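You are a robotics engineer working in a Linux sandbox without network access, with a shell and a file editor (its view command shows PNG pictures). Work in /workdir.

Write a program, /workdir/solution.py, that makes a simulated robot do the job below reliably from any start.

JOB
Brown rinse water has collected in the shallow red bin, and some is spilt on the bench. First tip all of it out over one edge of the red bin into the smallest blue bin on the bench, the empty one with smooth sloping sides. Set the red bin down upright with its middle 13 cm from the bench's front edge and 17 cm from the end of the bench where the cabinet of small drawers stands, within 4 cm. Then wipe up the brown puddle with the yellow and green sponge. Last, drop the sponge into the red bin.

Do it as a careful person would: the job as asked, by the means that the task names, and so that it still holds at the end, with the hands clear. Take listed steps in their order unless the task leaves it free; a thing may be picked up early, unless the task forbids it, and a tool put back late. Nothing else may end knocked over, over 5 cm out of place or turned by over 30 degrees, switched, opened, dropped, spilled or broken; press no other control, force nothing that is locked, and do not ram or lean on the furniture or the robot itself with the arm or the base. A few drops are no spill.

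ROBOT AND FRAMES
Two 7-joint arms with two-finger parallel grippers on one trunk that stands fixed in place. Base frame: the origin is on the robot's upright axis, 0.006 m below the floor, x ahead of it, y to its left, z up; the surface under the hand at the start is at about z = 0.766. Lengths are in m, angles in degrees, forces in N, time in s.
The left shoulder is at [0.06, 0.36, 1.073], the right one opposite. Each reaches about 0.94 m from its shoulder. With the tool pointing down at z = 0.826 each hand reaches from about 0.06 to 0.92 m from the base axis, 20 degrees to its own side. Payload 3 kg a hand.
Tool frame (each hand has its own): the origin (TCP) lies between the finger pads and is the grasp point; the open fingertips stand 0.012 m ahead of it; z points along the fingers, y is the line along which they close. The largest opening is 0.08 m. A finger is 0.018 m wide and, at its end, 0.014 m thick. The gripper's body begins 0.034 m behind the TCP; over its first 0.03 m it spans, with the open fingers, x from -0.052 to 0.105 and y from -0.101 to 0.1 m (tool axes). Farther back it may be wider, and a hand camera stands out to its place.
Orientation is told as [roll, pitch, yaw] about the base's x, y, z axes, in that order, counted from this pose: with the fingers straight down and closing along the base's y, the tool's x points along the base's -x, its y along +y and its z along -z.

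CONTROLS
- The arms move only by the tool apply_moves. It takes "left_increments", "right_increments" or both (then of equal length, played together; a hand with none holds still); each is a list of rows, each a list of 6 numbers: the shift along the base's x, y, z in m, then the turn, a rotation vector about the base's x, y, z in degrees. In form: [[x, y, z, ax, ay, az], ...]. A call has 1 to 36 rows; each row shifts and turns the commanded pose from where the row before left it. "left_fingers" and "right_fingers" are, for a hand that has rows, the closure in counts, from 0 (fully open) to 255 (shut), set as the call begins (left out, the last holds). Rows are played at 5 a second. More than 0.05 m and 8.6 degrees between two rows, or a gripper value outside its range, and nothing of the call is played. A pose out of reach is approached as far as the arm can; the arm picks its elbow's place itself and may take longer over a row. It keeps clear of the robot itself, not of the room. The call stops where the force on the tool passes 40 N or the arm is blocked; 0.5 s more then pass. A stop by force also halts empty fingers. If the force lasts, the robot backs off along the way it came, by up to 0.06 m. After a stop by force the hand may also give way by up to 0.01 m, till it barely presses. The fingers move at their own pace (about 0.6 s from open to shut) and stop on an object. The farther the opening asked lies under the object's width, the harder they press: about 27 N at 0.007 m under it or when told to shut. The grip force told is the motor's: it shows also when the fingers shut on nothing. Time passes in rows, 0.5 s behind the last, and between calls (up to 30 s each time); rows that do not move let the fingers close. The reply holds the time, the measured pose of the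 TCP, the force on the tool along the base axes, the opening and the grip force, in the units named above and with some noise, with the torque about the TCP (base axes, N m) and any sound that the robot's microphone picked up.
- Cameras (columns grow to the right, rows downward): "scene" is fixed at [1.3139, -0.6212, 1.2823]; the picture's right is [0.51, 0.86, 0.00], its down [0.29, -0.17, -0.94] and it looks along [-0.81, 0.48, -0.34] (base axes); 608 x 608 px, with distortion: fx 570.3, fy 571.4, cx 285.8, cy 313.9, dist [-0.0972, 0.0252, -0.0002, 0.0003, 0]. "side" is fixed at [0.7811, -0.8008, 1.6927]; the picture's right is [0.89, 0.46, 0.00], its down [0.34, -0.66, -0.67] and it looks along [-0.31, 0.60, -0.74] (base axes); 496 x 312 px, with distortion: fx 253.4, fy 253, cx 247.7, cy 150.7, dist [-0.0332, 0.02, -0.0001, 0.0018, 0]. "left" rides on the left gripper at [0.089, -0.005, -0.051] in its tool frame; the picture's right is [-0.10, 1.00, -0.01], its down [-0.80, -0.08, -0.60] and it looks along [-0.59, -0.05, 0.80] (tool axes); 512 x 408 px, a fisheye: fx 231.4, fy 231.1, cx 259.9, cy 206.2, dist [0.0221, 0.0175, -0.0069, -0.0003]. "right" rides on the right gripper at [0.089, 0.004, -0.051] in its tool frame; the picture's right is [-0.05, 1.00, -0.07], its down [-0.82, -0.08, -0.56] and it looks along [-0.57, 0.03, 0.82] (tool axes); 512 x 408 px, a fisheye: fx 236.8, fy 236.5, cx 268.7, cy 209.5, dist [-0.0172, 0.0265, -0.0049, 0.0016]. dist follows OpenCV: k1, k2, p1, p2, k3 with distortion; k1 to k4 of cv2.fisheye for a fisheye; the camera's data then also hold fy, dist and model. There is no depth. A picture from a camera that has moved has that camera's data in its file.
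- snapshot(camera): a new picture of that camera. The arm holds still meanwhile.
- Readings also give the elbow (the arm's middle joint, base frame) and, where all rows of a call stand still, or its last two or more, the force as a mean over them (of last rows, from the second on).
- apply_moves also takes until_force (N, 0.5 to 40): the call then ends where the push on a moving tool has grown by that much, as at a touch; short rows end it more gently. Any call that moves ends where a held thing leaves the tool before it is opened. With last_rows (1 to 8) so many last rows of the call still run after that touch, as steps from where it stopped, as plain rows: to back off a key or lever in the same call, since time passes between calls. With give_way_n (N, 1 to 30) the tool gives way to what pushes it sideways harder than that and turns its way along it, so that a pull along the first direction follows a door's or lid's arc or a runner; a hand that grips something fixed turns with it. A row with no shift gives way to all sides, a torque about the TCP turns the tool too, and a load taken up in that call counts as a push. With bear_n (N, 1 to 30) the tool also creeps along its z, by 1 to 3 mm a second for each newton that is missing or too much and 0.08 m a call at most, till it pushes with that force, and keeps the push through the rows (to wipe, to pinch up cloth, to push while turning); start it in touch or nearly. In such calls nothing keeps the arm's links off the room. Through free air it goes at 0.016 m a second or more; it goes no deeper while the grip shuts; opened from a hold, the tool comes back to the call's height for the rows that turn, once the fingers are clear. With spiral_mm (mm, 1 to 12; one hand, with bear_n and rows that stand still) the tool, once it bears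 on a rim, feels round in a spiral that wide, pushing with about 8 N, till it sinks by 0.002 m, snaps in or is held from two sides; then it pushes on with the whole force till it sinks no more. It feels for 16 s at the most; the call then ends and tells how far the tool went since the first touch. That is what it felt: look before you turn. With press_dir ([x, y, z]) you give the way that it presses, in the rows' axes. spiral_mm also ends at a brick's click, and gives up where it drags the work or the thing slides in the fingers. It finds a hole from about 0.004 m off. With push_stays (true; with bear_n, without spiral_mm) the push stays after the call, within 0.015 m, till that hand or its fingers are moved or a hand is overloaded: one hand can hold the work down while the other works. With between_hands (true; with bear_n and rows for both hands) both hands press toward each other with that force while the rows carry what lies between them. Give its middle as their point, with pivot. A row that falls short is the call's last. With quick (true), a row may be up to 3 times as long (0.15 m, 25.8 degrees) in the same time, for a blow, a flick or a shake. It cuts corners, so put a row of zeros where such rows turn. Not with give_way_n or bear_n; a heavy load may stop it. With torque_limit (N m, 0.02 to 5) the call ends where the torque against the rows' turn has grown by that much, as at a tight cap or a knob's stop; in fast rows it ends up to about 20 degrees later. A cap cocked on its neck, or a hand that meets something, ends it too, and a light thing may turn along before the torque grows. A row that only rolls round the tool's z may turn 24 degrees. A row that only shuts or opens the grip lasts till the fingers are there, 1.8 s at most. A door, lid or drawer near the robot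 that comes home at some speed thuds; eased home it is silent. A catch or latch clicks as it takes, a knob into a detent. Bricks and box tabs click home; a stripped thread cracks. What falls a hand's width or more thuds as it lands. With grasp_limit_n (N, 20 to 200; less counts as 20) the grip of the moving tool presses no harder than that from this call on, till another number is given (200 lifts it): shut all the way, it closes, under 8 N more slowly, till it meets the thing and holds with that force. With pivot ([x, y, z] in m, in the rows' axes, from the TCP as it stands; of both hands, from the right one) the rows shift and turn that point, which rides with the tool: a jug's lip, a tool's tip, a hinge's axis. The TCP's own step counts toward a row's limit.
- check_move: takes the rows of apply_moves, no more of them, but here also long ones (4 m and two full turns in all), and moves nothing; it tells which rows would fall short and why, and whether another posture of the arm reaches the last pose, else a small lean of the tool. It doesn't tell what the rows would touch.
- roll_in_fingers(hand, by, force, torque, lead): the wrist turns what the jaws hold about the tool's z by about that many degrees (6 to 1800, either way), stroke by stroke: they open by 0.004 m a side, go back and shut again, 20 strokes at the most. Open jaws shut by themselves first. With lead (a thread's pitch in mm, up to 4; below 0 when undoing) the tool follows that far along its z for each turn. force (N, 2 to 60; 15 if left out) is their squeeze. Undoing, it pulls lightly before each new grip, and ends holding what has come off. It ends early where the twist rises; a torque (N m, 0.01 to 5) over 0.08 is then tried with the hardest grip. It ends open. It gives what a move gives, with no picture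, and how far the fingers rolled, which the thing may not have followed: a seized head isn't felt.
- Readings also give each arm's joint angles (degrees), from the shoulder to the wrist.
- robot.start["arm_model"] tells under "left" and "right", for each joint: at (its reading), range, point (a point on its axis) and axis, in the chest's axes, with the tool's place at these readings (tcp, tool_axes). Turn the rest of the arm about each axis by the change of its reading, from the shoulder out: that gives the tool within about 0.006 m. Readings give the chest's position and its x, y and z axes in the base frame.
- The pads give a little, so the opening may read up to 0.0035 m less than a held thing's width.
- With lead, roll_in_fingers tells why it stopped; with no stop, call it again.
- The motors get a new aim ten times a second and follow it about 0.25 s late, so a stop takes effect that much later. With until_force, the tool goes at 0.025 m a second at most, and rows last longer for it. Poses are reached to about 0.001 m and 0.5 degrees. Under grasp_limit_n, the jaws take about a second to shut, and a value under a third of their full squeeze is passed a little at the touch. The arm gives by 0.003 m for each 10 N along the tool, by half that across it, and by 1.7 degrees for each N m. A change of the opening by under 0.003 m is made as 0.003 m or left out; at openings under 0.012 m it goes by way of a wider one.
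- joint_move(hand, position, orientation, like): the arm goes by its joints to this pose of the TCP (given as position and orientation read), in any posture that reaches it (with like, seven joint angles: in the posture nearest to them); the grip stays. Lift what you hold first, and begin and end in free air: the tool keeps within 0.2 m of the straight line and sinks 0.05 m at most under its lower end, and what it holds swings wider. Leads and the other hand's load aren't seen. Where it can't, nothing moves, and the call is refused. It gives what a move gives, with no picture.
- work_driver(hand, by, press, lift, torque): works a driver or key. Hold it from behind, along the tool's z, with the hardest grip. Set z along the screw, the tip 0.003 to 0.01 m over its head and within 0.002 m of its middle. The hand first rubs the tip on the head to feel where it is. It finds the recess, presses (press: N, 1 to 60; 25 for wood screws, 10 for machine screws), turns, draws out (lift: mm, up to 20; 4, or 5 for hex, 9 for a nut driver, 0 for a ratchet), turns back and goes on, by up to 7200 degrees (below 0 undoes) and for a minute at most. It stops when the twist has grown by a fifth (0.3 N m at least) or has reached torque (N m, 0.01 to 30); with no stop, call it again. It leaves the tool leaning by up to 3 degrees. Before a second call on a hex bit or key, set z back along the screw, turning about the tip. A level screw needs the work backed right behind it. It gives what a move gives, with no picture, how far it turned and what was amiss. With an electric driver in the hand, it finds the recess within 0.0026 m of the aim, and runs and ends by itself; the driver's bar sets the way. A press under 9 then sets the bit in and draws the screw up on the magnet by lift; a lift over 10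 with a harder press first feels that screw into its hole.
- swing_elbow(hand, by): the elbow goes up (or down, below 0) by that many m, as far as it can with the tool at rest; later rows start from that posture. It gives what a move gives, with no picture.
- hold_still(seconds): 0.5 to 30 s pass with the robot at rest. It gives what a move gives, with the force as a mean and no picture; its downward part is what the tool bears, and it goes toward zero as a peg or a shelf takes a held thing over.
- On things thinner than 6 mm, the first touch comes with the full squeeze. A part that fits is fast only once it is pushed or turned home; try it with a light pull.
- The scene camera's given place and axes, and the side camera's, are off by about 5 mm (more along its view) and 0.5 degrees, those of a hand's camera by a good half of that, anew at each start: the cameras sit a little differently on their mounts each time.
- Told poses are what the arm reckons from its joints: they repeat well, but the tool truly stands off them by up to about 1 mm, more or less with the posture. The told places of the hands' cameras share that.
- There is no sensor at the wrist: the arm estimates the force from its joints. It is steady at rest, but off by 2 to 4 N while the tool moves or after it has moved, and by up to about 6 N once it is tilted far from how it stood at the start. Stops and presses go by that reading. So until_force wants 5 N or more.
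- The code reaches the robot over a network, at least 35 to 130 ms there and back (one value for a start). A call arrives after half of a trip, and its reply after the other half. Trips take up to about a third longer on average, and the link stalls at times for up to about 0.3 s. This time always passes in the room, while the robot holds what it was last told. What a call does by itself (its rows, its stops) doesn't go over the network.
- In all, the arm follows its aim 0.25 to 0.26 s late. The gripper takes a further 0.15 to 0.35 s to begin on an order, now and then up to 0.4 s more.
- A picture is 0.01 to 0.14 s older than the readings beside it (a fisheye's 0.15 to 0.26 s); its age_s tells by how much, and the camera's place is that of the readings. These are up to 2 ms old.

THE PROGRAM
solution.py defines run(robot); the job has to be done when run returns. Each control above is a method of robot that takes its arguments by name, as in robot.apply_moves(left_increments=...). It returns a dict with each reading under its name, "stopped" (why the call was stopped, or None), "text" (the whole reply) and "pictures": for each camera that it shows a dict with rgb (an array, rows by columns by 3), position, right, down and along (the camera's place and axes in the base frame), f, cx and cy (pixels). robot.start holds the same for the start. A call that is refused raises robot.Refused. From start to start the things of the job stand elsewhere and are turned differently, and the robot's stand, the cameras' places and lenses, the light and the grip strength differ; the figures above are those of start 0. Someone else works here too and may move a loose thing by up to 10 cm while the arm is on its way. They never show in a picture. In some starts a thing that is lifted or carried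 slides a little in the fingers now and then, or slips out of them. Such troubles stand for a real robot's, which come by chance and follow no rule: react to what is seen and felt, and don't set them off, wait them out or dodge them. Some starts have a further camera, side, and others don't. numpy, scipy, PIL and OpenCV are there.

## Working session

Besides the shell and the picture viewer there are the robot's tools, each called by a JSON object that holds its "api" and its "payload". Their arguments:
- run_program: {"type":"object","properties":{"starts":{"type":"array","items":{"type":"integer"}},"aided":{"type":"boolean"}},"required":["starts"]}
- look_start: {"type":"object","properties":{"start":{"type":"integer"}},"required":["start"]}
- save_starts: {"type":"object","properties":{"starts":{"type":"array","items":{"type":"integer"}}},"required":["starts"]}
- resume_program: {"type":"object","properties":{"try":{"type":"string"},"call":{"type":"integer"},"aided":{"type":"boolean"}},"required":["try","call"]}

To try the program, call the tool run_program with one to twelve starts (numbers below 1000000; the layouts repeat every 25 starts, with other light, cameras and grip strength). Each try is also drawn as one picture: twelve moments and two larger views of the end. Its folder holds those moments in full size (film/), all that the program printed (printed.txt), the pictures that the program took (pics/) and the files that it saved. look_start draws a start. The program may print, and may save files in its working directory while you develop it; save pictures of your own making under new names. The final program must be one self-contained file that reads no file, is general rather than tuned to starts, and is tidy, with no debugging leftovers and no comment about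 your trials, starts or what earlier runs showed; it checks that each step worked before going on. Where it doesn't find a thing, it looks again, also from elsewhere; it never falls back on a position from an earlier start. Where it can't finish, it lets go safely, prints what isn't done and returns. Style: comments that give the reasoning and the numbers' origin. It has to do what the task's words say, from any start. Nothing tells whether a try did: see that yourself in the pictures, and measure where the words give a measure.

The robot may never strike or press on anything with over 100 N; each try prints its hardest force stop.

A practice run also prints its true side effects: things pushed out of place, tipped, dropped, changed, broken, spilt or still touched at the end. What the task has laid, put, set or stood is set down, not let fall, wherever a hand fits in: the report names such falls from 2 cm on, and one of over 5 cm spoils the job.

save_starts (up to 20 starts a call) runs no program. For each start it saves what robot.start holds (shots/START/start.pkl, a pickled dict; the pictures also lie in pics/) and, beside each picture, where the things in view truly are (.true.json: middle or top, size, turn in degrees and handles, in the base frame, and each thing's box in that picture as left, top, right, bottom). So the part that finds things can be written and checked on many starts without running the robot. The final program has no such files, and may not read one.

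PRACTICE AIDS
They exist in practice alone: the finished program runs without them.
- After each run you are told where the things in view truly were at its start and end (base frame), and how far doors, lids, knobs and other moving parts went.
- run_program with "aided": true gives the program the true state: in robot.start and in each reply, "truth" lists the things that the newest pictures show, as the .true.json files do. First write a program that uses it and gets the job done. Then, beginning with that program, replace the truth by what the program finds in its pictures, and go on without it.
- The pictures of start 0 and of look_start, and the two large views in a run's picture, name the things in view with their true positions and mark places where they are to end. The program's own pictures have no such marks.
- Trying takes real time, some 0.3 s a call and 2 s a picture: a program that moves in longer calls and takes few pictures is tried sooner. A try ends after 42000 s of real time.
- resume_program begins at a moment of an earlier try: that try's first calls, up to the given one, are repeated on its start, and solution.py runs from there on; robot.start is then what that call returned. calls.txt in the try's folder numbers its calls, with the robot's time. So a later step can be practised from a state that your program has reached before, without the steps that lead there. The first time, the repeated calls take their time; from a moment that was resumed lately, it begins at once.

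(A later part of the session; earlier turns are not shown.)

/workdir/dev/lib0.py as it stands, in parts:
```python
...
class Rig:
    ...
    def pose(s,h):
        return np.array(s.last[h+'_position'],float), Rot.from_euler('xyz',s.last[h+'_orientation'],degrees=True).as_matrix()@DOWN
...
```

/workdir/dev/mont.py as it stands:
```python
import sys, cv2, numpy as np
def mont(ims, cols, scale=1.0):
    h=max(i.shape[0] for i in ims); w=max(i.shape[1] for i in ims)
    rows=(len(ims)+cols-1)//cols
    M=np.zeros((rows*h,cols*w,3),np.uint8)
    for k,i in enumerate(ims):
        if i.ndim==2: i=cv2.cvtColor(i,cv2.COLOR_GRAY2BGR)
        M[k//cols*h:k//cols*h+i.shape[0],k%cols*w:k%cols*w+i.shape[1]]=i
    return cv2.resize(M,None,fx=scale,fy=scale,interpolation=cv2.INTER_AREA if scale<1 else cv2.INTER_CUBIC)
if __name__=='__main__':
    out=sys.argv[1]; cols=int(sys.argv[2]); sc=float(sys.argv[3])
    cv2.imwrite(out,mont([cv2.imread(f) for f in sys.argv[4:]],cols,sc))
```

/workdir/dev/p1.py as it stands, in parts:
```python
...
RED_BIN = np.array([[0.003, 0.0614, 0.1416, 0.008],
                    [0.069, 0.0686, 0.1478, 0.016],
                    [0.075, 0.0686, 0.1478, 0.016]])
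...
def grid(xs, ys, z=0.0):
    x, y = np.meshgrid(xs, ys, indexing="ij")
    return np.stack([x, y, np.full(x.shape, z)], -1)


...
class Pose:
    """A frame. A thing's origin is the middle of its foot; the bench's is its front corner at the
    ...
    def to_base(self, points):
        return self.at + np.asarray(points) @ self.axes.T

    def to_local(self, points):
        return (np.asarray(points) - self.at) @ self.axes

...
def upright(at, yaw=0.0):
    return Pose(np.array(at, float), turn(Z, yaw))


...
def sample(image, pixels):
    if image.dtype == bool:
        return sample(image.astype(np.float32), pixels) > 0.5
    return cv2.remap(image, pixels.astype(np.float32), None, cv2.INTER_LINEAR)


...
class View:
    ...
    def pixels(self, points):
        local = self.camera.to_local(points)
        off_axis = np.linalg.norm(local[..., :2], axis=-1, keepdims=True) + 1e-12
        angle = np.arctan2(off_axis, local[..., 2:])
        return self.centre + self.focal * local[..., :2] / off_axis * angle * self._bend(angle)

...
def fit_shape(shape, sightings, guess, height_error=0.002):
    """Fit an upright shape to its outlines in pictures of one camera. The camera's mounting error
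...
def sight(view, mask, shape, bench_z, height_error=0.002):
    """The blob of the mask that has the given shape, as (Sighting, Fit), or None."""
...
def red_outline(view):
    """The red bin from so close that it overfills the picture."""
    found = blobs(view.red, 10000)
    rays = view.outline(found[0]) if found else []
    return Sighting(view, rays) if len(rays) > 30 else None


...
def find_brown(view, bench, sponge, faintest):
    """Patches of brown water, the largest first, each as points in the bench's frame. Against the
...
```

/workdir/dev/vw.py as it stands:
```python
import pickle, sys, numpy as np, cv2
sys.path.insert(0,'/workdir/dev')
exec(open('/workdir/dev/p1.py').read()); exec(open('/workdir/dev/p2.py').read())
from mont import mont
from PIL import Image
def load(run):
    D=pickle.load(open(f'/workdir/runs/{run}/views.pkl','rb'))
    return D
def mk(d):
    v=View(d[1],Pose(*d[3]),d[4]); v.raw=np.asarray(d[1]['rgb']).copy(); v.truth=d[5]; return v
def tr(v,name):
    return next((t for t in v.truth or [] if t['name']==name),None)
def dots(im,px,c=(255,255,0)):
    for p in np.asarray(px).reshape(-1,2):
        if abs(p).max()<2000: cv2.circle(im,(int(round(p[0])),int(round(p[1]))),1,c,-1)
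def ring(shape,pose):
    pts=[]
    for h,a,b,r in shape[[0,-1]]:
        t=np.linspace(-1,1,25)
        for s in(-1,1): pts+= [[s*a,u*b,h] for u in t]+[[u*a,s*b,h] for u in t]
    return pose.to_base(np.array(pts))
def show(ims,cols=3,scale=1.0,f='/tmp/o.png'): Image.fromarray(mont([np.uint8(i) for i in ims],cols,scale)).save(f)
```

```bash
cd /workdir && cat > dev/summ.py <<'E'
exec(open('/workdir/dev/vw.py').read())
import glob,os,re
for path in sorted(glob.glob('/workdir/runs/%s*'%sys.argv[1])):
    run=os.path.basename(path); D=load(run); out=[]; seen={}
    for i,d in enumerate(D):
        tool=Pose(*d[3])
        for t in d[5] or []:
            if t['name']=='sponge' and d[2]=='right' and d[4]<.05: out.append('S'+str((tool.to_local(t['centre'])*1000).round().astype(int).tolist()))
            elif t['name'] in ('sponge','red reject bin','small blue parts bin') and t['centre'][2]<.85:
                p=seen.get(t['name']); seen[t['name']]=np.array(t['centre'])
                if p is not None and abs(p-t['centre']).max()>.004: out.append(f"{t['name'][:3]}@{i}")
            if t['name']=='red reject bin' and t['centre'][2]>.85: out.append(f"tilt{t['tilt']}")
    t=next(t for d in D for t in d[5] or [] if t['name']=='packing bench front'); B=upright(t['top'],t['yaw']+90)@upright([-.13,.975,0])
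    print(run,' '.join(out),'place',(B.to_local(seen['red reject bin'])[:2]*100).round(1))
E
python3 dev/summ.py 010; cat > /tmp/a.py <<'E'
exec(open('/workdir/dev/vw.py').read())
D=load('010_start53'); ims=[mk(D[i]).raw for i in (12,13,14,15)]
ims+=[mk(load(r)[6]).raw for r in ('010_start52','010_start55')]
show(ims)
E
python3 /tmp/a.py; for s in 52 53 55 59 54 57 50; do echo $s; grep -E "^(12|14|15|16) " runs/010_start$s/log.txt | cut -c1-110; done
```

```text
010_start50 tilt0 tilt0 red@8 S[0, 0, 15] S[0, 0, 15] spo@15 place [ 12.7 -16.9]
010_start52 tilt0 tilt0 red@8 S[0, 0, 20] S[-1, 0, 21] spo@15 place [ 13.3 -16.7]
010_start53 tilt0 tilt0 red@9 S[0, 0, 24] S[-1, 0, 24] S[-1, 0, 24] S[-1, -1, 24] spo@18 place [ 12.7 -16.8]
010_start54 tilt0 tilt0 red@8 S[0, 0, 15] S[0, 0, 15] spo@15 place [ 13.9 -17.1]
010_start55 tilt1 tilt0 red@8 S[0, 0, 6] S[-1, 0, 6] spo@15 place [ 14.1 -17.3]
010_start56 tilt0 tilt0 red@9 S[-1, 0, 13] S[-1, 0, 14] spo@16 place [ 12.5 -16.8]
010_start57 tilt0 tilt1 red@8 S[0, 0, 12] S[0, 0, 12] spo@15 place [ 13.2 -17. ]
010_start58 tilt0 tilt0 red@8 S[0, 1, 19] S[0, 0, 19] spo@15 place [ 12.9 -17.3]
010_start59 tilt1 tilt0 red@8 S[0, 1, 19] S[1, 1, 19] spo@15 place [ 13.9 -17. ]
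010_start60 tilt0 tilt0 red@8 S[2, 0, 15] S[2, 0, 16] spo@15 place [ 13.4 -17.3]
010_start61 tilt0 tilt0 red@9 S[1, -1, 13] S[1, 0, 13] spo@16 place [ 12.6 -17. ]
010_start62 tilt0 tilt0 red@8 S[0, 1, 15] S[0, 0, 15] spo@15 place [ 13.3 -17. ]
52
12 t=13.4 take l [0.5655, 0.349, 0.82] [0.0, 0.1, -66.5] F [2.0, 0.1, 0.5] w 0.0296 g 0.0 q [-2, 20, 2, 136, -
14 t=14.6 take l [0.5656, 0.349, 0.82] [-0.5, -0.1, -66.5] F [1.5, 0.1, 0.2] w 0.0126 g 0.0 q [-2, 20, 3, 136,
15 t=15.7 take l [0.5656, 0.3489, 0.82] [-0.2, -0.1, -66.6] F [1.8, 0.0, 0.8] w 0.003 g 30.1 q [-2, 20, 3, 136
16 t=19.9 take l [0.5643, 0.3489, 0.9949] [-0.2, 0.2, -66.0] F [2.3, 0.0, -5.0] w 0.003 g 30.3 q [-2, -2, 4, 1
53
12 t=13.7 take>aim_at l [0.4702, 0.4216, 0.8763] [-0.2, 0.0, -74.5] F [0.6, -1.0, -0.2] w 0.0306 g 0.2 q [-1, 
14 t=16.6 take l [0.47, 0.4214, 0.8245] [0.1, -0.2, -74.4] F [0.0, -0.4, -0.9] w 0.0306 g 0.0 q [-2, 9, -6, 15
15 take snap left view 6
16 t=17.8 take l [0.4701, 0.4214, 0.8246] [0.1, -0.2, -74.4] F [0.0, -0.5, -0.9] w 0.0125 g 0.1 q [-2, 9, -6, 
55
12 t=14.6 take l [0.4953, 0.3608, 0.8075] [0.2, -0.4, -62.4] F [0.9, -0.5, 0.4] w 0.0301 g 0.1 q [2, 14, -2, 1
14 t=16.0 take l [0.4952, 0.3608, 0.8076] [0.2, -0.3, -62.4] F [1.0, -0.5, 0.3] w 0.0129 g 0.1 q [2, 14, -2, 1
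15 t=17.0 take l [0.4951, 0.3607, 0.8076] [0.0, -0.4, -62.4] F [0.9, -0.5, 0.8] w 0.0032 g 44.0 q [2, 14, -2, 
16 t=21.2 take l [0.4957, 0.3604, 0.9833] [0.1, 0.2, -62.4] F [0.0, -0.6, -3.5] w 0.0032 g 44.2 q [2, -12, -2,
59
12 t=15.2 take l [0.5042, 0.3238, 0.8122] [-0.3, 0.0, -70.4] F [-0.5, 0.9, 0.6] w 0.0304 g 0.1 q [4, 15, 1, 14
14 t=16.5 take l [0.5042, 0.3238, 0.8124] [-0.3, 0.0, -70.4] F [-0.7, 0.9, 0.8] w 0.0125 g 0.1 q [4, 14, 1, 14
15 t=17.8 take l [0.5042, 0.3238, 0.8123] [-0.1, 0.0, -70.4] F [-0.6, 2.0, 1.3] w 0.003 g 27.8 q [4, 14, 1, 14
16 t=22.0 take l [0.5041, 0.324, 0.9886] [-0.3, -0.4, -70.4] F [-0.1, 1.8, -4.9] w 0.003 g 27.8 q [3, -11, 1, 
54
12 t=13.9 take l [0.5078, 0.3112, 0.8129] [0.1, 0.0, -60.4] F [-2.7, -0.1, 0.3] w 0.0304 g 0.0 q [5, 15, 1, 14
14 t=15.2 take l [0.5077, 0.3112, 0.8129] [0.1, 0.0, -60.4] F [-2.7, -0.1, 0.0] w 0.0124 g 0.1 q [5, 15, 1, 14
15 t=16.3 take l [0.5077, 0.3112, 0.8129] [0.0, 0.0, -60.4] F [-2.9, -0.2, 1.0] w 0.003 g 32.0 q [5, 15, 1, 14
16 t=20.5 take l [0.5074, 0.3116, 0.9889] [-0.2, -0.2, -60.4] F [-3.1, -0.5, -3.2] w 0.003 g 32.4 q [5, -10, 1
57
12 t=15.1 take l [0.4322, 0.341, 0.806] [0.1, -0.4, -109.8] F [-0.4, 0.2, 0.1] w 0.0301 g 0.1 q [6, 8, -3, 160
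14 t=16.3 take l [0.4321, 0.341, 0.806] [0.1, -0.4, -109.8] F [-0.5, 0.2, 0.1] w 0.0131 g 0.1 q [6, 8, -3, 160
15 t=17.5 take l [0.432, 0.3411, 0.806] [0.0, -0.4, -109.8] F [-0.5, 0.4, 0.1] w 0.003 g 32.7 q [6, 8, -3, 160
16 t=21.7 take l [0.4323, 0.3406, 0.9799] [0.2, 0.1, -109.8] F [-0.7, 0.2, -4.7] w 0.003 g 33.8 q [6, -23, -4,
50
12 t=15.4 take l [0.4912, 0.2488, 0.8196] [-0.1, -0.3, -84.6] F [-1.8, 1.0, 1.9] w 0.0298 g 0.1 q [8, 13, 6, 1
14 t=16.9 take l [0.4911, 0.2488, 0.8197] [-0.1, -0.3, -84.6] F [-1.8, 1.1, 1.8] w 0.0128 g 0.0 q [8, 13, 6, 1
15 t=18.1 take l [0.491, 0.2488, 0.8197] [0.0, -0.3, -84.6] F [-1.7, 0.9, 1.9] w 0.0029 g 35.0 q [8, 13, 6, 14
16 t=22.3 take l [0.4906, 0.2484, 0.9932] [0.0, 0.1, -84.6] F [-1.9, -0.7, -3.5] w 0.0029 g 34.5 q [7, -12, 7,
```

View /tmp/o.png

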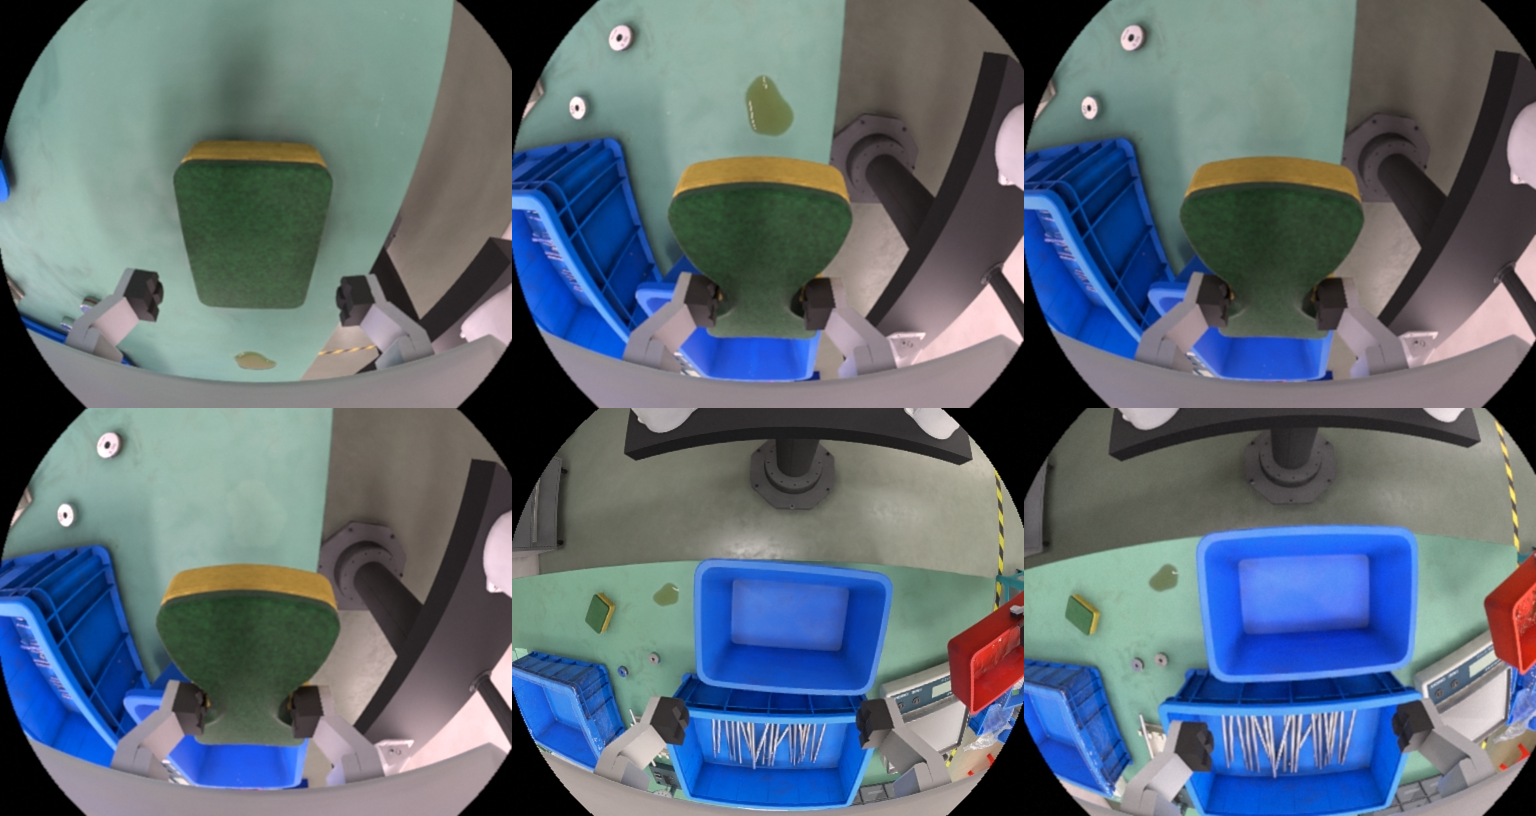

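```bash
cd /workdir && cat > /tmp/a.py <<'E'
exec(open('/workdir/dev/vw.py').read())
import glob,os
for path in sorted(glob.glob('/workdir/runs/009*')+glob.glob('/workdir/runs/010*')):
    run=os.path.basename(path); D=load(run)
    k=next(i for i,d in enumerate(D) if d[2]=='left' and d[3][0][2]<.835)
    v=[mk(d) for d in D[k-3:k+1]]
    t=tr(v[0],'red reject bin'); z=t['centre'][2]-.0375; P=upright([*t['centre'][:2],z],(t['yaw']+180)%180-90)
    S=[sight(x,x.red,RED_BIN,z,.015)[0] for x in v[:2]]+[red_outline(x) for x in v[2:]]
    out=[]
    for n,h in ((3,.015),(2,.001),(3,.001),(4,.001)):
        f=fit_shape(RED_BIN,S[:n],P,h); e=P.to_local(f.pose.at)*1000
        out.append(f"{e[0]:5.1f} {e[2]:5.1f} {f.share:.2f}|")
    print(run[4:],t.get('size'),*out,(f.mount*1000).round(1))
E
python3 /tmp/a.py
```

```text
start1 [0.29, 0.13, 0.075]  -0.8   3.4 1.00|  -1.1   0.3 1.00|  -1.4   0.4 1.00|  -1.4   0.4 1.00| [ 0.6 -3.   3.2 -6.5 -6.2 -2.1]
start10 [0.29, 0.13, 0.075]  -1.1  -0.8 1.00|  -0.8  -0.1 1.00|  -0.9  -0.1 1.00|  -0.9  -0.1 1.00| [ 0.4 -0.6 -1.2  1.9  5.3 -8. ]
start4 [0.29, 0.13, 0.075]  -0.8  -3.1 1.00|   0.6  -0.6 1.00|   0.4  -0.4 1.00|   0.2  -0.4 1.00| [ 4.5  1.6 -1.7 -2.6 -0.3 -4. ]
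start50 [0.29, 0.13, 0.075]  -0.9   0.5 1.00|  -0.9   0.0 1.00|  -1.0   0.1 1.00|  -1.1  -0.1 1.00| [-0.9 -1.7 -0.1 -3.2  3.5  1.1]
start52 [0.29, 0.13, 0.075]   2.4   5.4 1.00|   0.9   0.4 1.00|   0.6   0.6 1.00|   0.7   0.6 1.00| [ -0.7  -3.1   4.7   1.2  -3.8 -10.3]
start53 [0.29, 0.13, 0.075]   3.2   8.3 1.00|   0.9   1.0 1.00|   0.9   1.0 1.00|   0.8   1.2 1.00| [-2.7 -1.2  8.  -6.3 -2.3  8.5]
start54 [0.29, 0.13, 0.075]   0.4  -0.2 1.00|   0.5   0.0 1.00|   0.5  -0.0 1.00|   0.5  -0.0 1.00| [-1.8  3.5  0.8  4.  -1.2 -2.9]
start55 [0.29, 0.13, 0.075]  -3.1  -5.3 1.00|  -1.1  -0.8 1.00|  -1.2  -0.7 1.00|  -1.2  -0.6 1.00| [ 5.2  2.5 -3.6  0.1 -6.3 -2.1]
start56 [0.29, 0.13, 0.075]  -0.6  -0.5 1.00|  -0.3  -0.1 1.00|  -0.5  -0.1 1.00|  -0.5   0.0 1.00| [ 1.1 -0.   0.  -4.7 -2.8  1.6]
start57 [0.29, 0.13, 0.075]  -0.9  -1.9 1.00|  -0.5  -0.2 1.00|  -0.6  -0.2 1.00|  -0.6  -0.1 1.00| [ 0.5 -2.8 -2.2 -7.1 -0.6  0.1]
start58 [0.29, 0.13, 0.075]   1.0   4.2 1.00|   0.2   0.4 1.00|  -0.0   0.5 1.00|  -0.1   0.5 1.00| [ 1.8  0.7  5.1  1.3 -5.7 -4.4]
start59 [0.29, 0.13, 0.075]   1.1   4.5 1.00|  -0.3   0.6 1.00|  -0.2   0.5 1.00|  -0.3   0.4 1.00| [-1.9  0.2  4.6  1.1  4.9  2.3]
start60 [0.29, 0.13, 0.075]   0.2   1.3 1.00|  -0.2   0.2 1.00|  -0.1   0.1 1.00|  -0.2   0.1 1.00| [-0.6  2.5  2.1 -2.1  3.5  1.7]
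start61 [0.29, 0.13, 0.075]  -1.6  -2.1 1.00|  -1.0  -0.3 1.00|  -1.1  -0.2 1.00|  -1.4  -0.5 1.00| [ 2.1 -0.2 -1.  -4.9 -3.3  1.3]
start62 [0.29, 0.13, 0.075]   0.6   1.6 1.00|   0.4   0.1 1.00|   0.3   0.2 1.00|   0.0  -0.2 1.00| [ 0.   0.6  1.9 -0.2  0.9 -1.3]
```

```bash
cd /workdir && cat > dev/resid.py <<'E'
exec(open('/workdir/dev/vw.py').read())
import glob,os
ims=[]
for path in sorted(sum((glob.glob('/workdir/runs/%s*'%a) for a in sys.argv[1:]),[])):
    run=os.path.basename(path); D=load(run)
    line=[l for l in open(path+'/log.txt') if 'find_bench [' in l][-1]; B=upright(eval(line[line.index('['):line.index(']')+1]),float(line.split('yaw')[1].split()[0]))
    V=[mk(d) for d in D if d[2]=='right' and .02<d[4]<.05 and d[3][0][1]<-.1]
    if not V: continue
    P=find_brown(V[0],B,None,.4); P=min(P,key=lambda p:p[:,1].mean()); m=P.mean(0)
    inner=m+(P-m)*.7; outer=m+(P-m)/np.linalg.norm(P-m+1e-9,axis=1,keepdims=True)*.05; outer=outer[outer[:,1]<m[1]+.03]
    out=[]
    for v in V:
        f=lambda pts: np.log(np.median(sample(v.rgb,v.pixels(B.to_base(pts))[None]),axis=(0,1)))
        d=f(inner)-f(outer); out.append(f"L{d[1]:+.3f} brown {d[0]-d[2]:+.3f} |")
        pl=sample(v.rgb,v.pixels(B.to_base(grid(np.arange(-.08,.08,.001),np.arange(-.08,.08,.001))+m)))
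        ims.append(np.clip(128+(pl-np.median(pl,axis=(0,1)))*3,0,255))
    print(run,*out)
show(ims,10)
E
python3 dev/resid.py 009 010
```

```text
009_start1 L-0.419 brown +0.339 | L-0.128 brown -0.050 |
009_start10 L-0.429 brown +0.342 | L-0.146 brown +0.001 |
010_start50 L-0.500 brown +0.374 | L-0.105 brown -0.029 |
010_start52 L-0.374 brown +0.359 | L-0.071 brown -0.002 |
010_start53 L-0.396 brown +0.531 | L-0.055 brown +0.020 | L-0.035 brown +0.013 | L-0.063 brown -0.015 |
010_start54 L-0.363 brown +0.337 | L-0.037 brown +0.013 |
010_start55 L-0.517 brown +0.301 | L-0.110 brown -0.014 |
010_start56 L-0.329 brown +0.332 | L-0.087 brown -0.017 |
010_start57 L-0.417 brown +0.329 | L-0.062 brown -0.014 |
010_start58 L-0.344 brown +0.398 | L-0.036 brown -0.011 |
010_start59 L-0.442 brown +0.418 | L-0.093 brown -0.027 |
010_start60 L-0.478 brown +0.319 | L-0.094 brown -0.027 |
010_start61 L-0.452 brown +0.331 | L-0.123 brown +0.005 |
010_start62 L-0.414 brown +0.402 | L-0.126 brown +0.016 |
```

View /tmp/o.png

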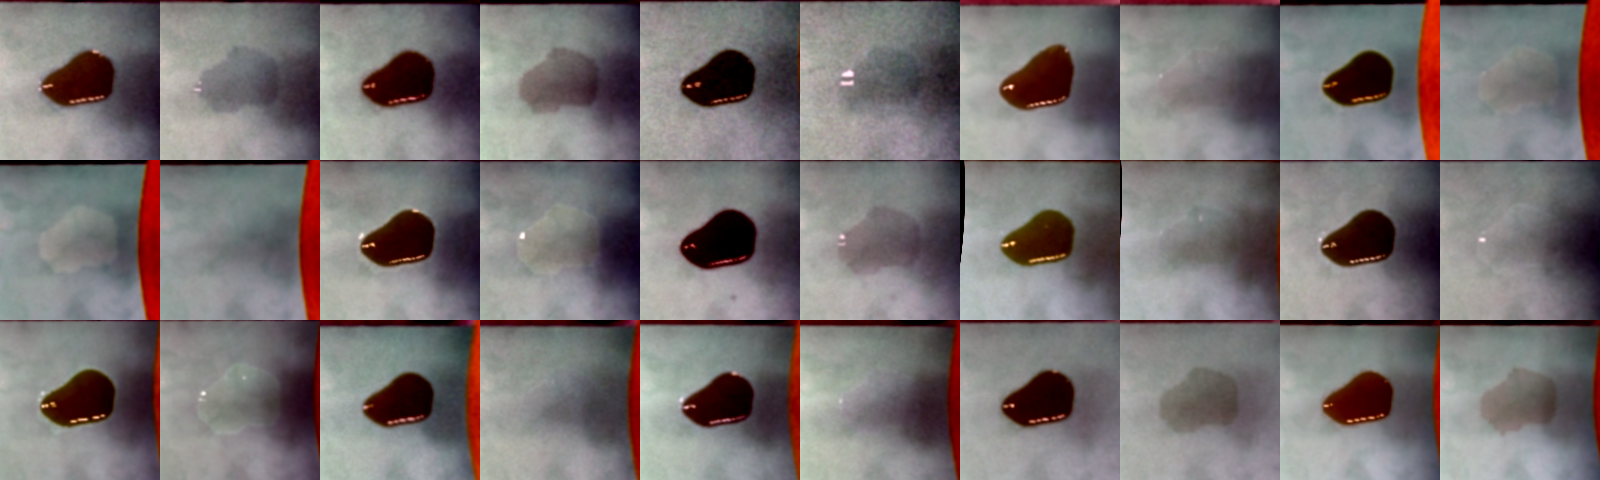

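```bash
cd /workdir && cat > /tmp/a.py <<'E'
exec(open('/workdir/dev/vw.py').read())
import glob,os
ims=[]
for path in sorted(glob.glob('/workdir/runs/009*')+glob.glob('/workdir/runs/010*')):
    run=os.path.basename(path); D=load(run); out=[]
    ks=[i for i,d in enumerate(D) if d[2]=='left' and .4<abs(d[3][1][0,2])<.5]
    for k in (ks[0],ks[2]):
        v=mk(D[k]); t=tr(v,'red reject bin'); P=sight(v,v.red,RED_BIN,t['centre'][2]-.0375,.015)[1].pose
        def col(pts): return np.log(np.median(sample(v.rgb,v.pixels(P.to_base(pts))),axis=(0,1))+8)
        fl=col(grid(np.linspace(-.035,.035,15),np.linspace(-.1,.1,40),.004))
        rim=col(grid([-.0655,.0655],np.linspace(-.12,.12,40),.075))
        d=fl-rim; out.append(f"R{d[0]:+.2f} r-g{d[0]-d[1]:+.2f} b-g{d[2]-d[1]:+.2f} b-r{d[2]-d[0]:+.2f} |")
        if len(ims)<16: ims.append(sample(v.rgb,v.pixels(P.to_base(grid(np.arange(-.08,.08,.001),np.arange(-.16,.16,.001),.075)))))
    print(run,*out)
show(ims,4)
E
python3 /tmp/a.py
```

```text
009_start1 R-0.22 r-g+0.20 b-g-0.02 b-r-0.23 | R+0.02 r-g+0.17 b-g+0.06 b-r-0.12 |
009_start10 R-0.14 r-g+0.29 b-g-0.04 b-r-0.33 | R+0.01 r-g+0.03 b-g+0.01 b-r-0.02 |
009_start4 R-0.25 r-g+0.11 b-g-0.13 b-r-0.24 | R-0.02 r-g+0.10 b-g-0.01 b-r-0.10 |
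010_start50 R-0.22 r-g+0.23 b-g-0.10 b-r-0.33 | R-0.15 r-g+0.14 b-g-0.10 b-r-0.24 |
010_start52 R-0.22 r-g+0.17 b-g-0.19 b-r-0.36 | R+0.01 r-g+0.01 b-g+0.05 b-r+0.04 |
010_start53 R-0.26 r-g+0.08 b-g-0.08 b-r-0.16 | R-0.04 r-g+0.09 b-g+0.00 b-r-0.08 |
010_start54 R-0.15 r-g+0.20 b-g-0.06 b-r-0.26 | R-0.19 r-g+0.15 b-g-0.07 b-r-0.22 |
010_start55 R-0.16 r-g+0.18 b-g-0.20 b-r-0.38 | R+0.00 r-g+0.04 b-g+0.04 b-r-0.00 |
010_start56 R-0.25 r-g+0.14 b-g-0.11 b-r-0.25 | R-0.25 r-g+0.11 b-g-0.10 b-r-0.21 |
010_start57 R-0.24 r-g+0.08 b-g-0.05 b-r-0.13 | R-0.25 r-g+0.15 b-g-0.03 b-r-0.18 |
010_start58 R-0.24 r-g+0.15 b-g-0.11 b-r-0.26 | R-0.25 r-g+0.14 b-g-0.09 b-r-0.24 |
010_start59 R-0.16 r-g+0.27 b-g-0.26 b-r-0.53 | R+0.02 r-g+0.03 b-g+0.09 b-r+0.06 |
010_start60 R-0.26 r-g+0.15 b-g-0.15 b-r-0.30 | R-0.25 r-g+0.06 b-g-0.12 b-r-0.18 |
010_start61 R-0.30 r-g+0.12 b-g-0.12 b-r-0.23 | R-0.28 r-g+0.08 b-g-0.09 b-r-0.18 |
010_start62 R-0.23 r-g+0.12 b-g-0.10 b-r-0.21 | R-0.23 r-g+0.07 b-g-0.10 b-r-0.17 |
```

View /tmp/o.png

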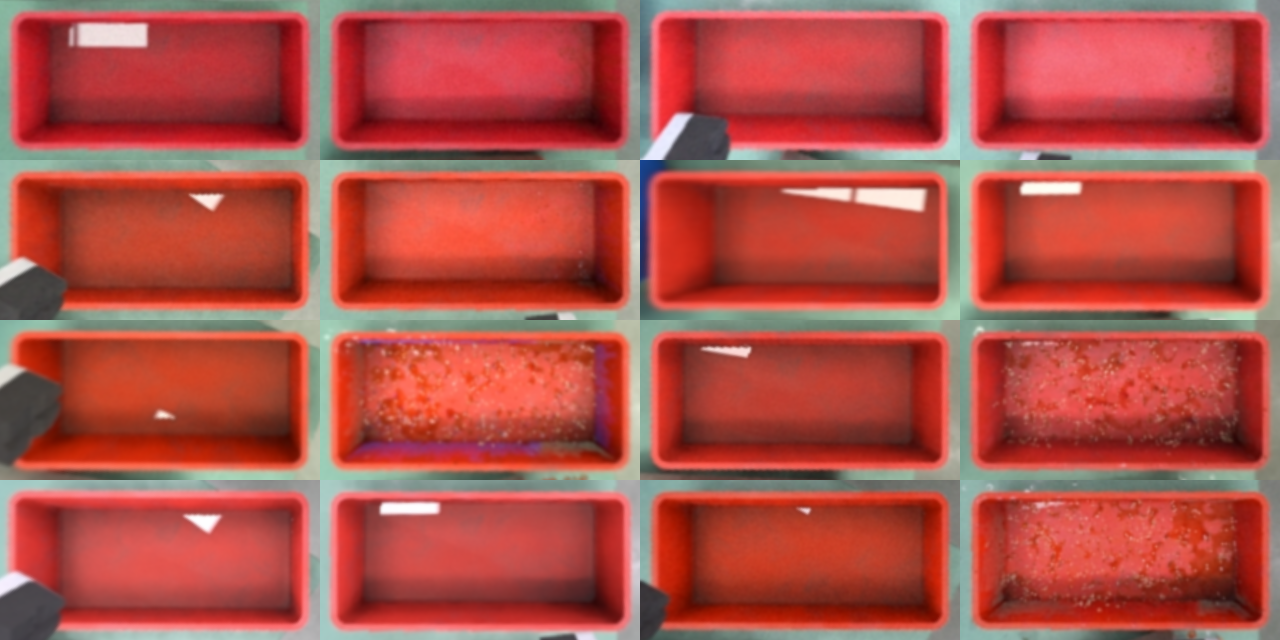

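```bash
cd /workdir && cat > /tmp/a.py <<'E'
exec(open('/workdir/dev/vw.py').read())
ims=[]
for run,k in (('009_start1',8),('009_start10',8),('009_start4',8),('010_start55',8)):
    v=mk(load(run)[k]); ims.append(v.raw[90:290,0:440])
show(ims,2,1.8)
E
python3 /tmp/a.py
```

```text
(no output)
```

View /tmp/o.png

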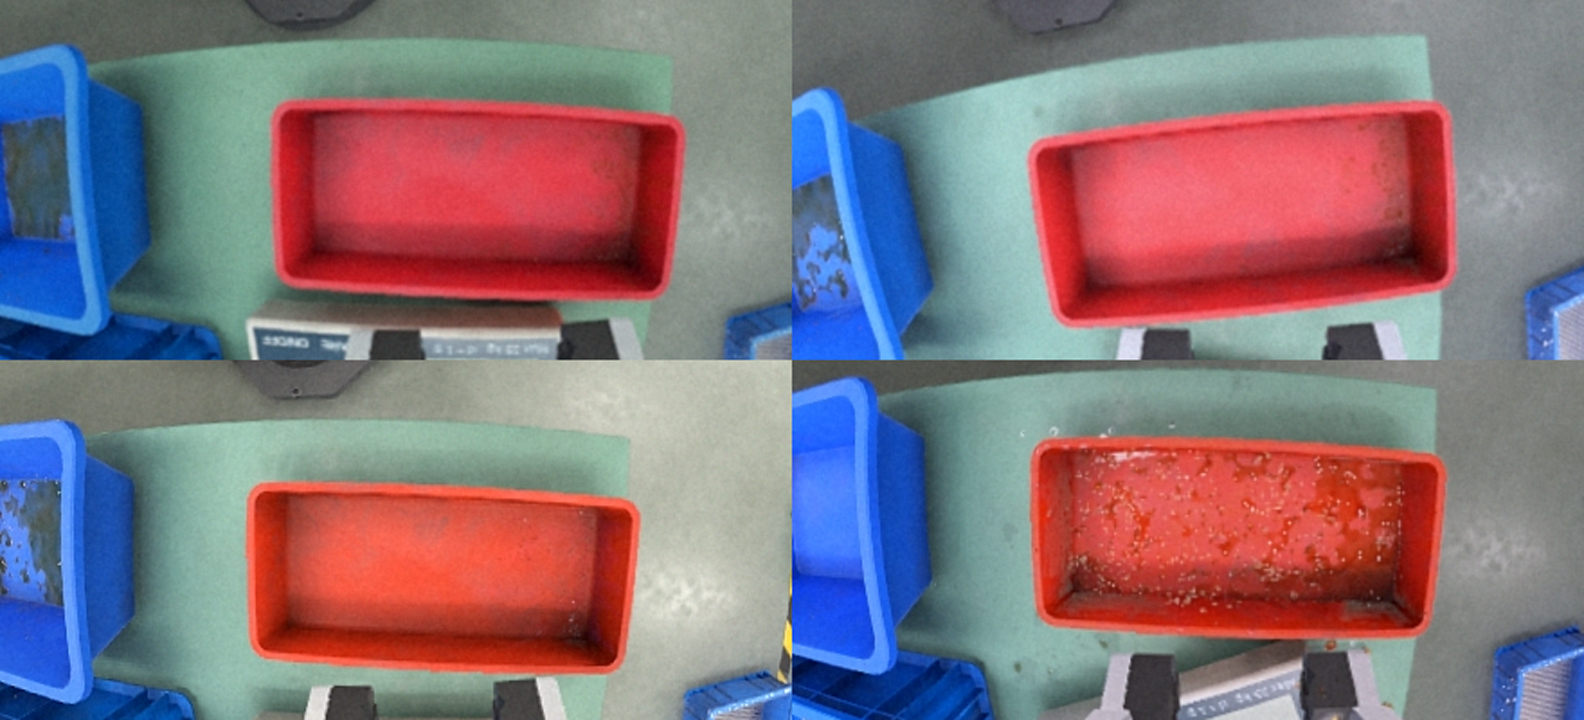

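```bash
cd /workdir && cat > /tmp/a.py <<'E'
exec(open('/workdir/dev/vw.py').read())
import glob,os
for path in sorted(glob.glob('/workdir/runs/009_start1')+glob.glob('/workdir/runs/010*')):
    run=os.path.basename(path); D=load(run); T={}
    for d in D:
        for t in d[5]: T.setdefault(t['name'],t)
    t=T['packing bench front']; B=upright(t['top'],t['yaw']+90)@upright([-.13,.975,0])
    s=T['parts scale']; c=B.to_local(upright(s['centre'],s['yaw']).to_base(np.array([[a,b,0] for a in(-.5,.5) for b in (-.5,.5)])*s['size']))
    print(run,s['size'],B.to_local(s['centre'])[:2].round(3),s['yaw']-t['yaw'],c[c[:,0].argmin()][:2].round(3),'blue',B.to_local(T['small blue parts bin']['centre'])[:2].round(3),'sp',B.to_local(T['sponge']['centre'])[:2].round(3))
E
python3 /tmp/a.py; grep "pour>tip" runs/009_start4/log.txt runs/009_start10/log.txt | cut -c1-200
```

```text
009_start1 [0.27, 0.3, 0.09] [ 0.379 -0.223] 2.0 [ 0.225 -0.094] blue [ 0.128 -0.632] sp [ 0.078 -1.064]
010_start50 [0.27, 0.3, 0.09] [ 0.385 -0.222] 2.0 [ 0.23  -0.092] blue [ 0.12  -0.612] sp [ 0.211 -1.04 ]
010_start52 [0.27, 0.3, 0.09] [ 0.407 -0.206] 15.0 [ 0.227 -0.114] blue [ 0.125 -0.613] sp [ 0.13  -1.117]
010_start53 [0.27, 0.3, 0.09] [ 0.415 -0.201] 8.0 [ 0.247 -0.088] blue [ 0.115 -0.572] sp [ 0.1   -1.135]
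010_start54 [0.27, 0.3, 0.09] [ 0.431 -0.208] 2.0 [ 0.277 -0.078] blue [ 0.127 -0.62 ] sp [ 0.218 -0.918]
010_start55 [0.27, 0.3, 0.09] [ 0.419 -0.186] 21.0 [ 0.23  -0.114] blue [ 0.132 -0.611] sp [ 0.147 -1.151]
010_start56 [0.27, 0.3, 0.09] [ 0.407 -0.172] -20.0 [ 0.22  -0.248] blue [ 0.123 -0.616] sp [ 0.075 -1.104]
010_start57 [0.27, 0.3, 0.09] [ 0.436 -0.232] -6.0 [ 0.273 -0.351] blue [ 0.132 -0.625] sp [ 0.061 -1.047]
010_start58 [0.27, 0.3, 0.09] [ 0.445 -0.225] -7.0 [ 0.28  -0.341] blue [ 0.13  -0.626] sp [ 0.08  -1.049]
010_start59 [0.27, 0.3, 0.09] [ 0.386 -0.198] 16.0 [ 0.204 -0.109] blue [ 0.129 -0.618] sp [ 0.167 -1.083]
010_start60 [0.27, 0.3, 0.09] [ 0.433 -0.213] -22.0 [ 0.243 -0.282] blue [ 0.124 -0.619] sp [ 0.199 -1.041]
010_start61 [0.27, 0.3, 0.09] [ 0.387 -0.22 ] 2.0 [ 0.233 -0.091] blue [ 0.118 -0.57 ] sp [ 0.203 -1.087]
010_start62 [0.27, 0.3, 0.09] [ 0.44  -0.189] -8.0 [ 0.272 -0.302] blue [ 0.13  -0.624] sp [ 0.171 -1.051]
runs/009_start4/log.txt:22 t=38.7 pour>tip l [0.4593, -0.2558, 1.0028] [-0.5, -45.0, -97.3] F [-1.3, 1.5, -0.6] w 0.0031 g 33.5 q [9, 38, 52, 106, 16, 18, -65]  
runs/009_start4/log.txt:23 t=44.5 pour>tip l [0.4674, -0.1947, 1.029] [1.9, -76.2, -99.5] F [0.8, 1.4, -0.1] w 0.0031 g 32.9 q [-22, 73, 84, 122, 15, 0, -94]  
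runs/009_start4/log.txt:24 t=50.1 pour>tip l [0.4781, -0.1203, 1.0403] [-180.0, -73.9, 82.5] F [-0.3, 1.1, 0.4] w 0.0031 g 33.0 q [-37, 99, 90, 126, 45, 14, -140]  
runs/009_start4/log.txt:26 t=58.7 pour>tip l [0.4629, -0.2201, 0.9829] [0.4, -0.1, -97.5] F [-2.9, -0.9, -2.4] w 0.0031 g 32.8 q [46, 33, 12, 85, -8, 62, -38]  
runs/009_start10/log.txt:22 t=39.2 pour>tip l [0.5657, -0.15, 1.0115] [-0.4, -44.7, -78.9] F [0.4, -2.1, -1.0] w 0.003 g 38.2 q [-1, 31, 50, 111, 23, 13, -63]  
runs/009_start10/log.txt:23 t=45.1 pour>tip l [0.554, -0.0923, 1.0364] [-0.2, -75.5, -79.1] F [2.0, -0.8, -0.9] w 0.003 g 38.0 q [-35, 72, 86, 128, 17, -11, -92]  
runs/009_start10/log.txt:24 t=53.2 pour>tip l [0.5403, -0.0169, 1.0479] [179.2, -73.8, 101.6] F [0.9, 0.5, -0.1] w 0.003 g 37.6 q [-36, 32, 61, 131, 113, 67, -165]  
runs/009_start10/log.txt:26 t=62.1 pour>tip l [0.5581, -0.1153, 0.9922] [0.0, -0.1, -79.2] F [0.7, 0.3, -1.6] w 0.003 g 37.7 q [40, 29, 5, 90, -3, 61, -34]  
```

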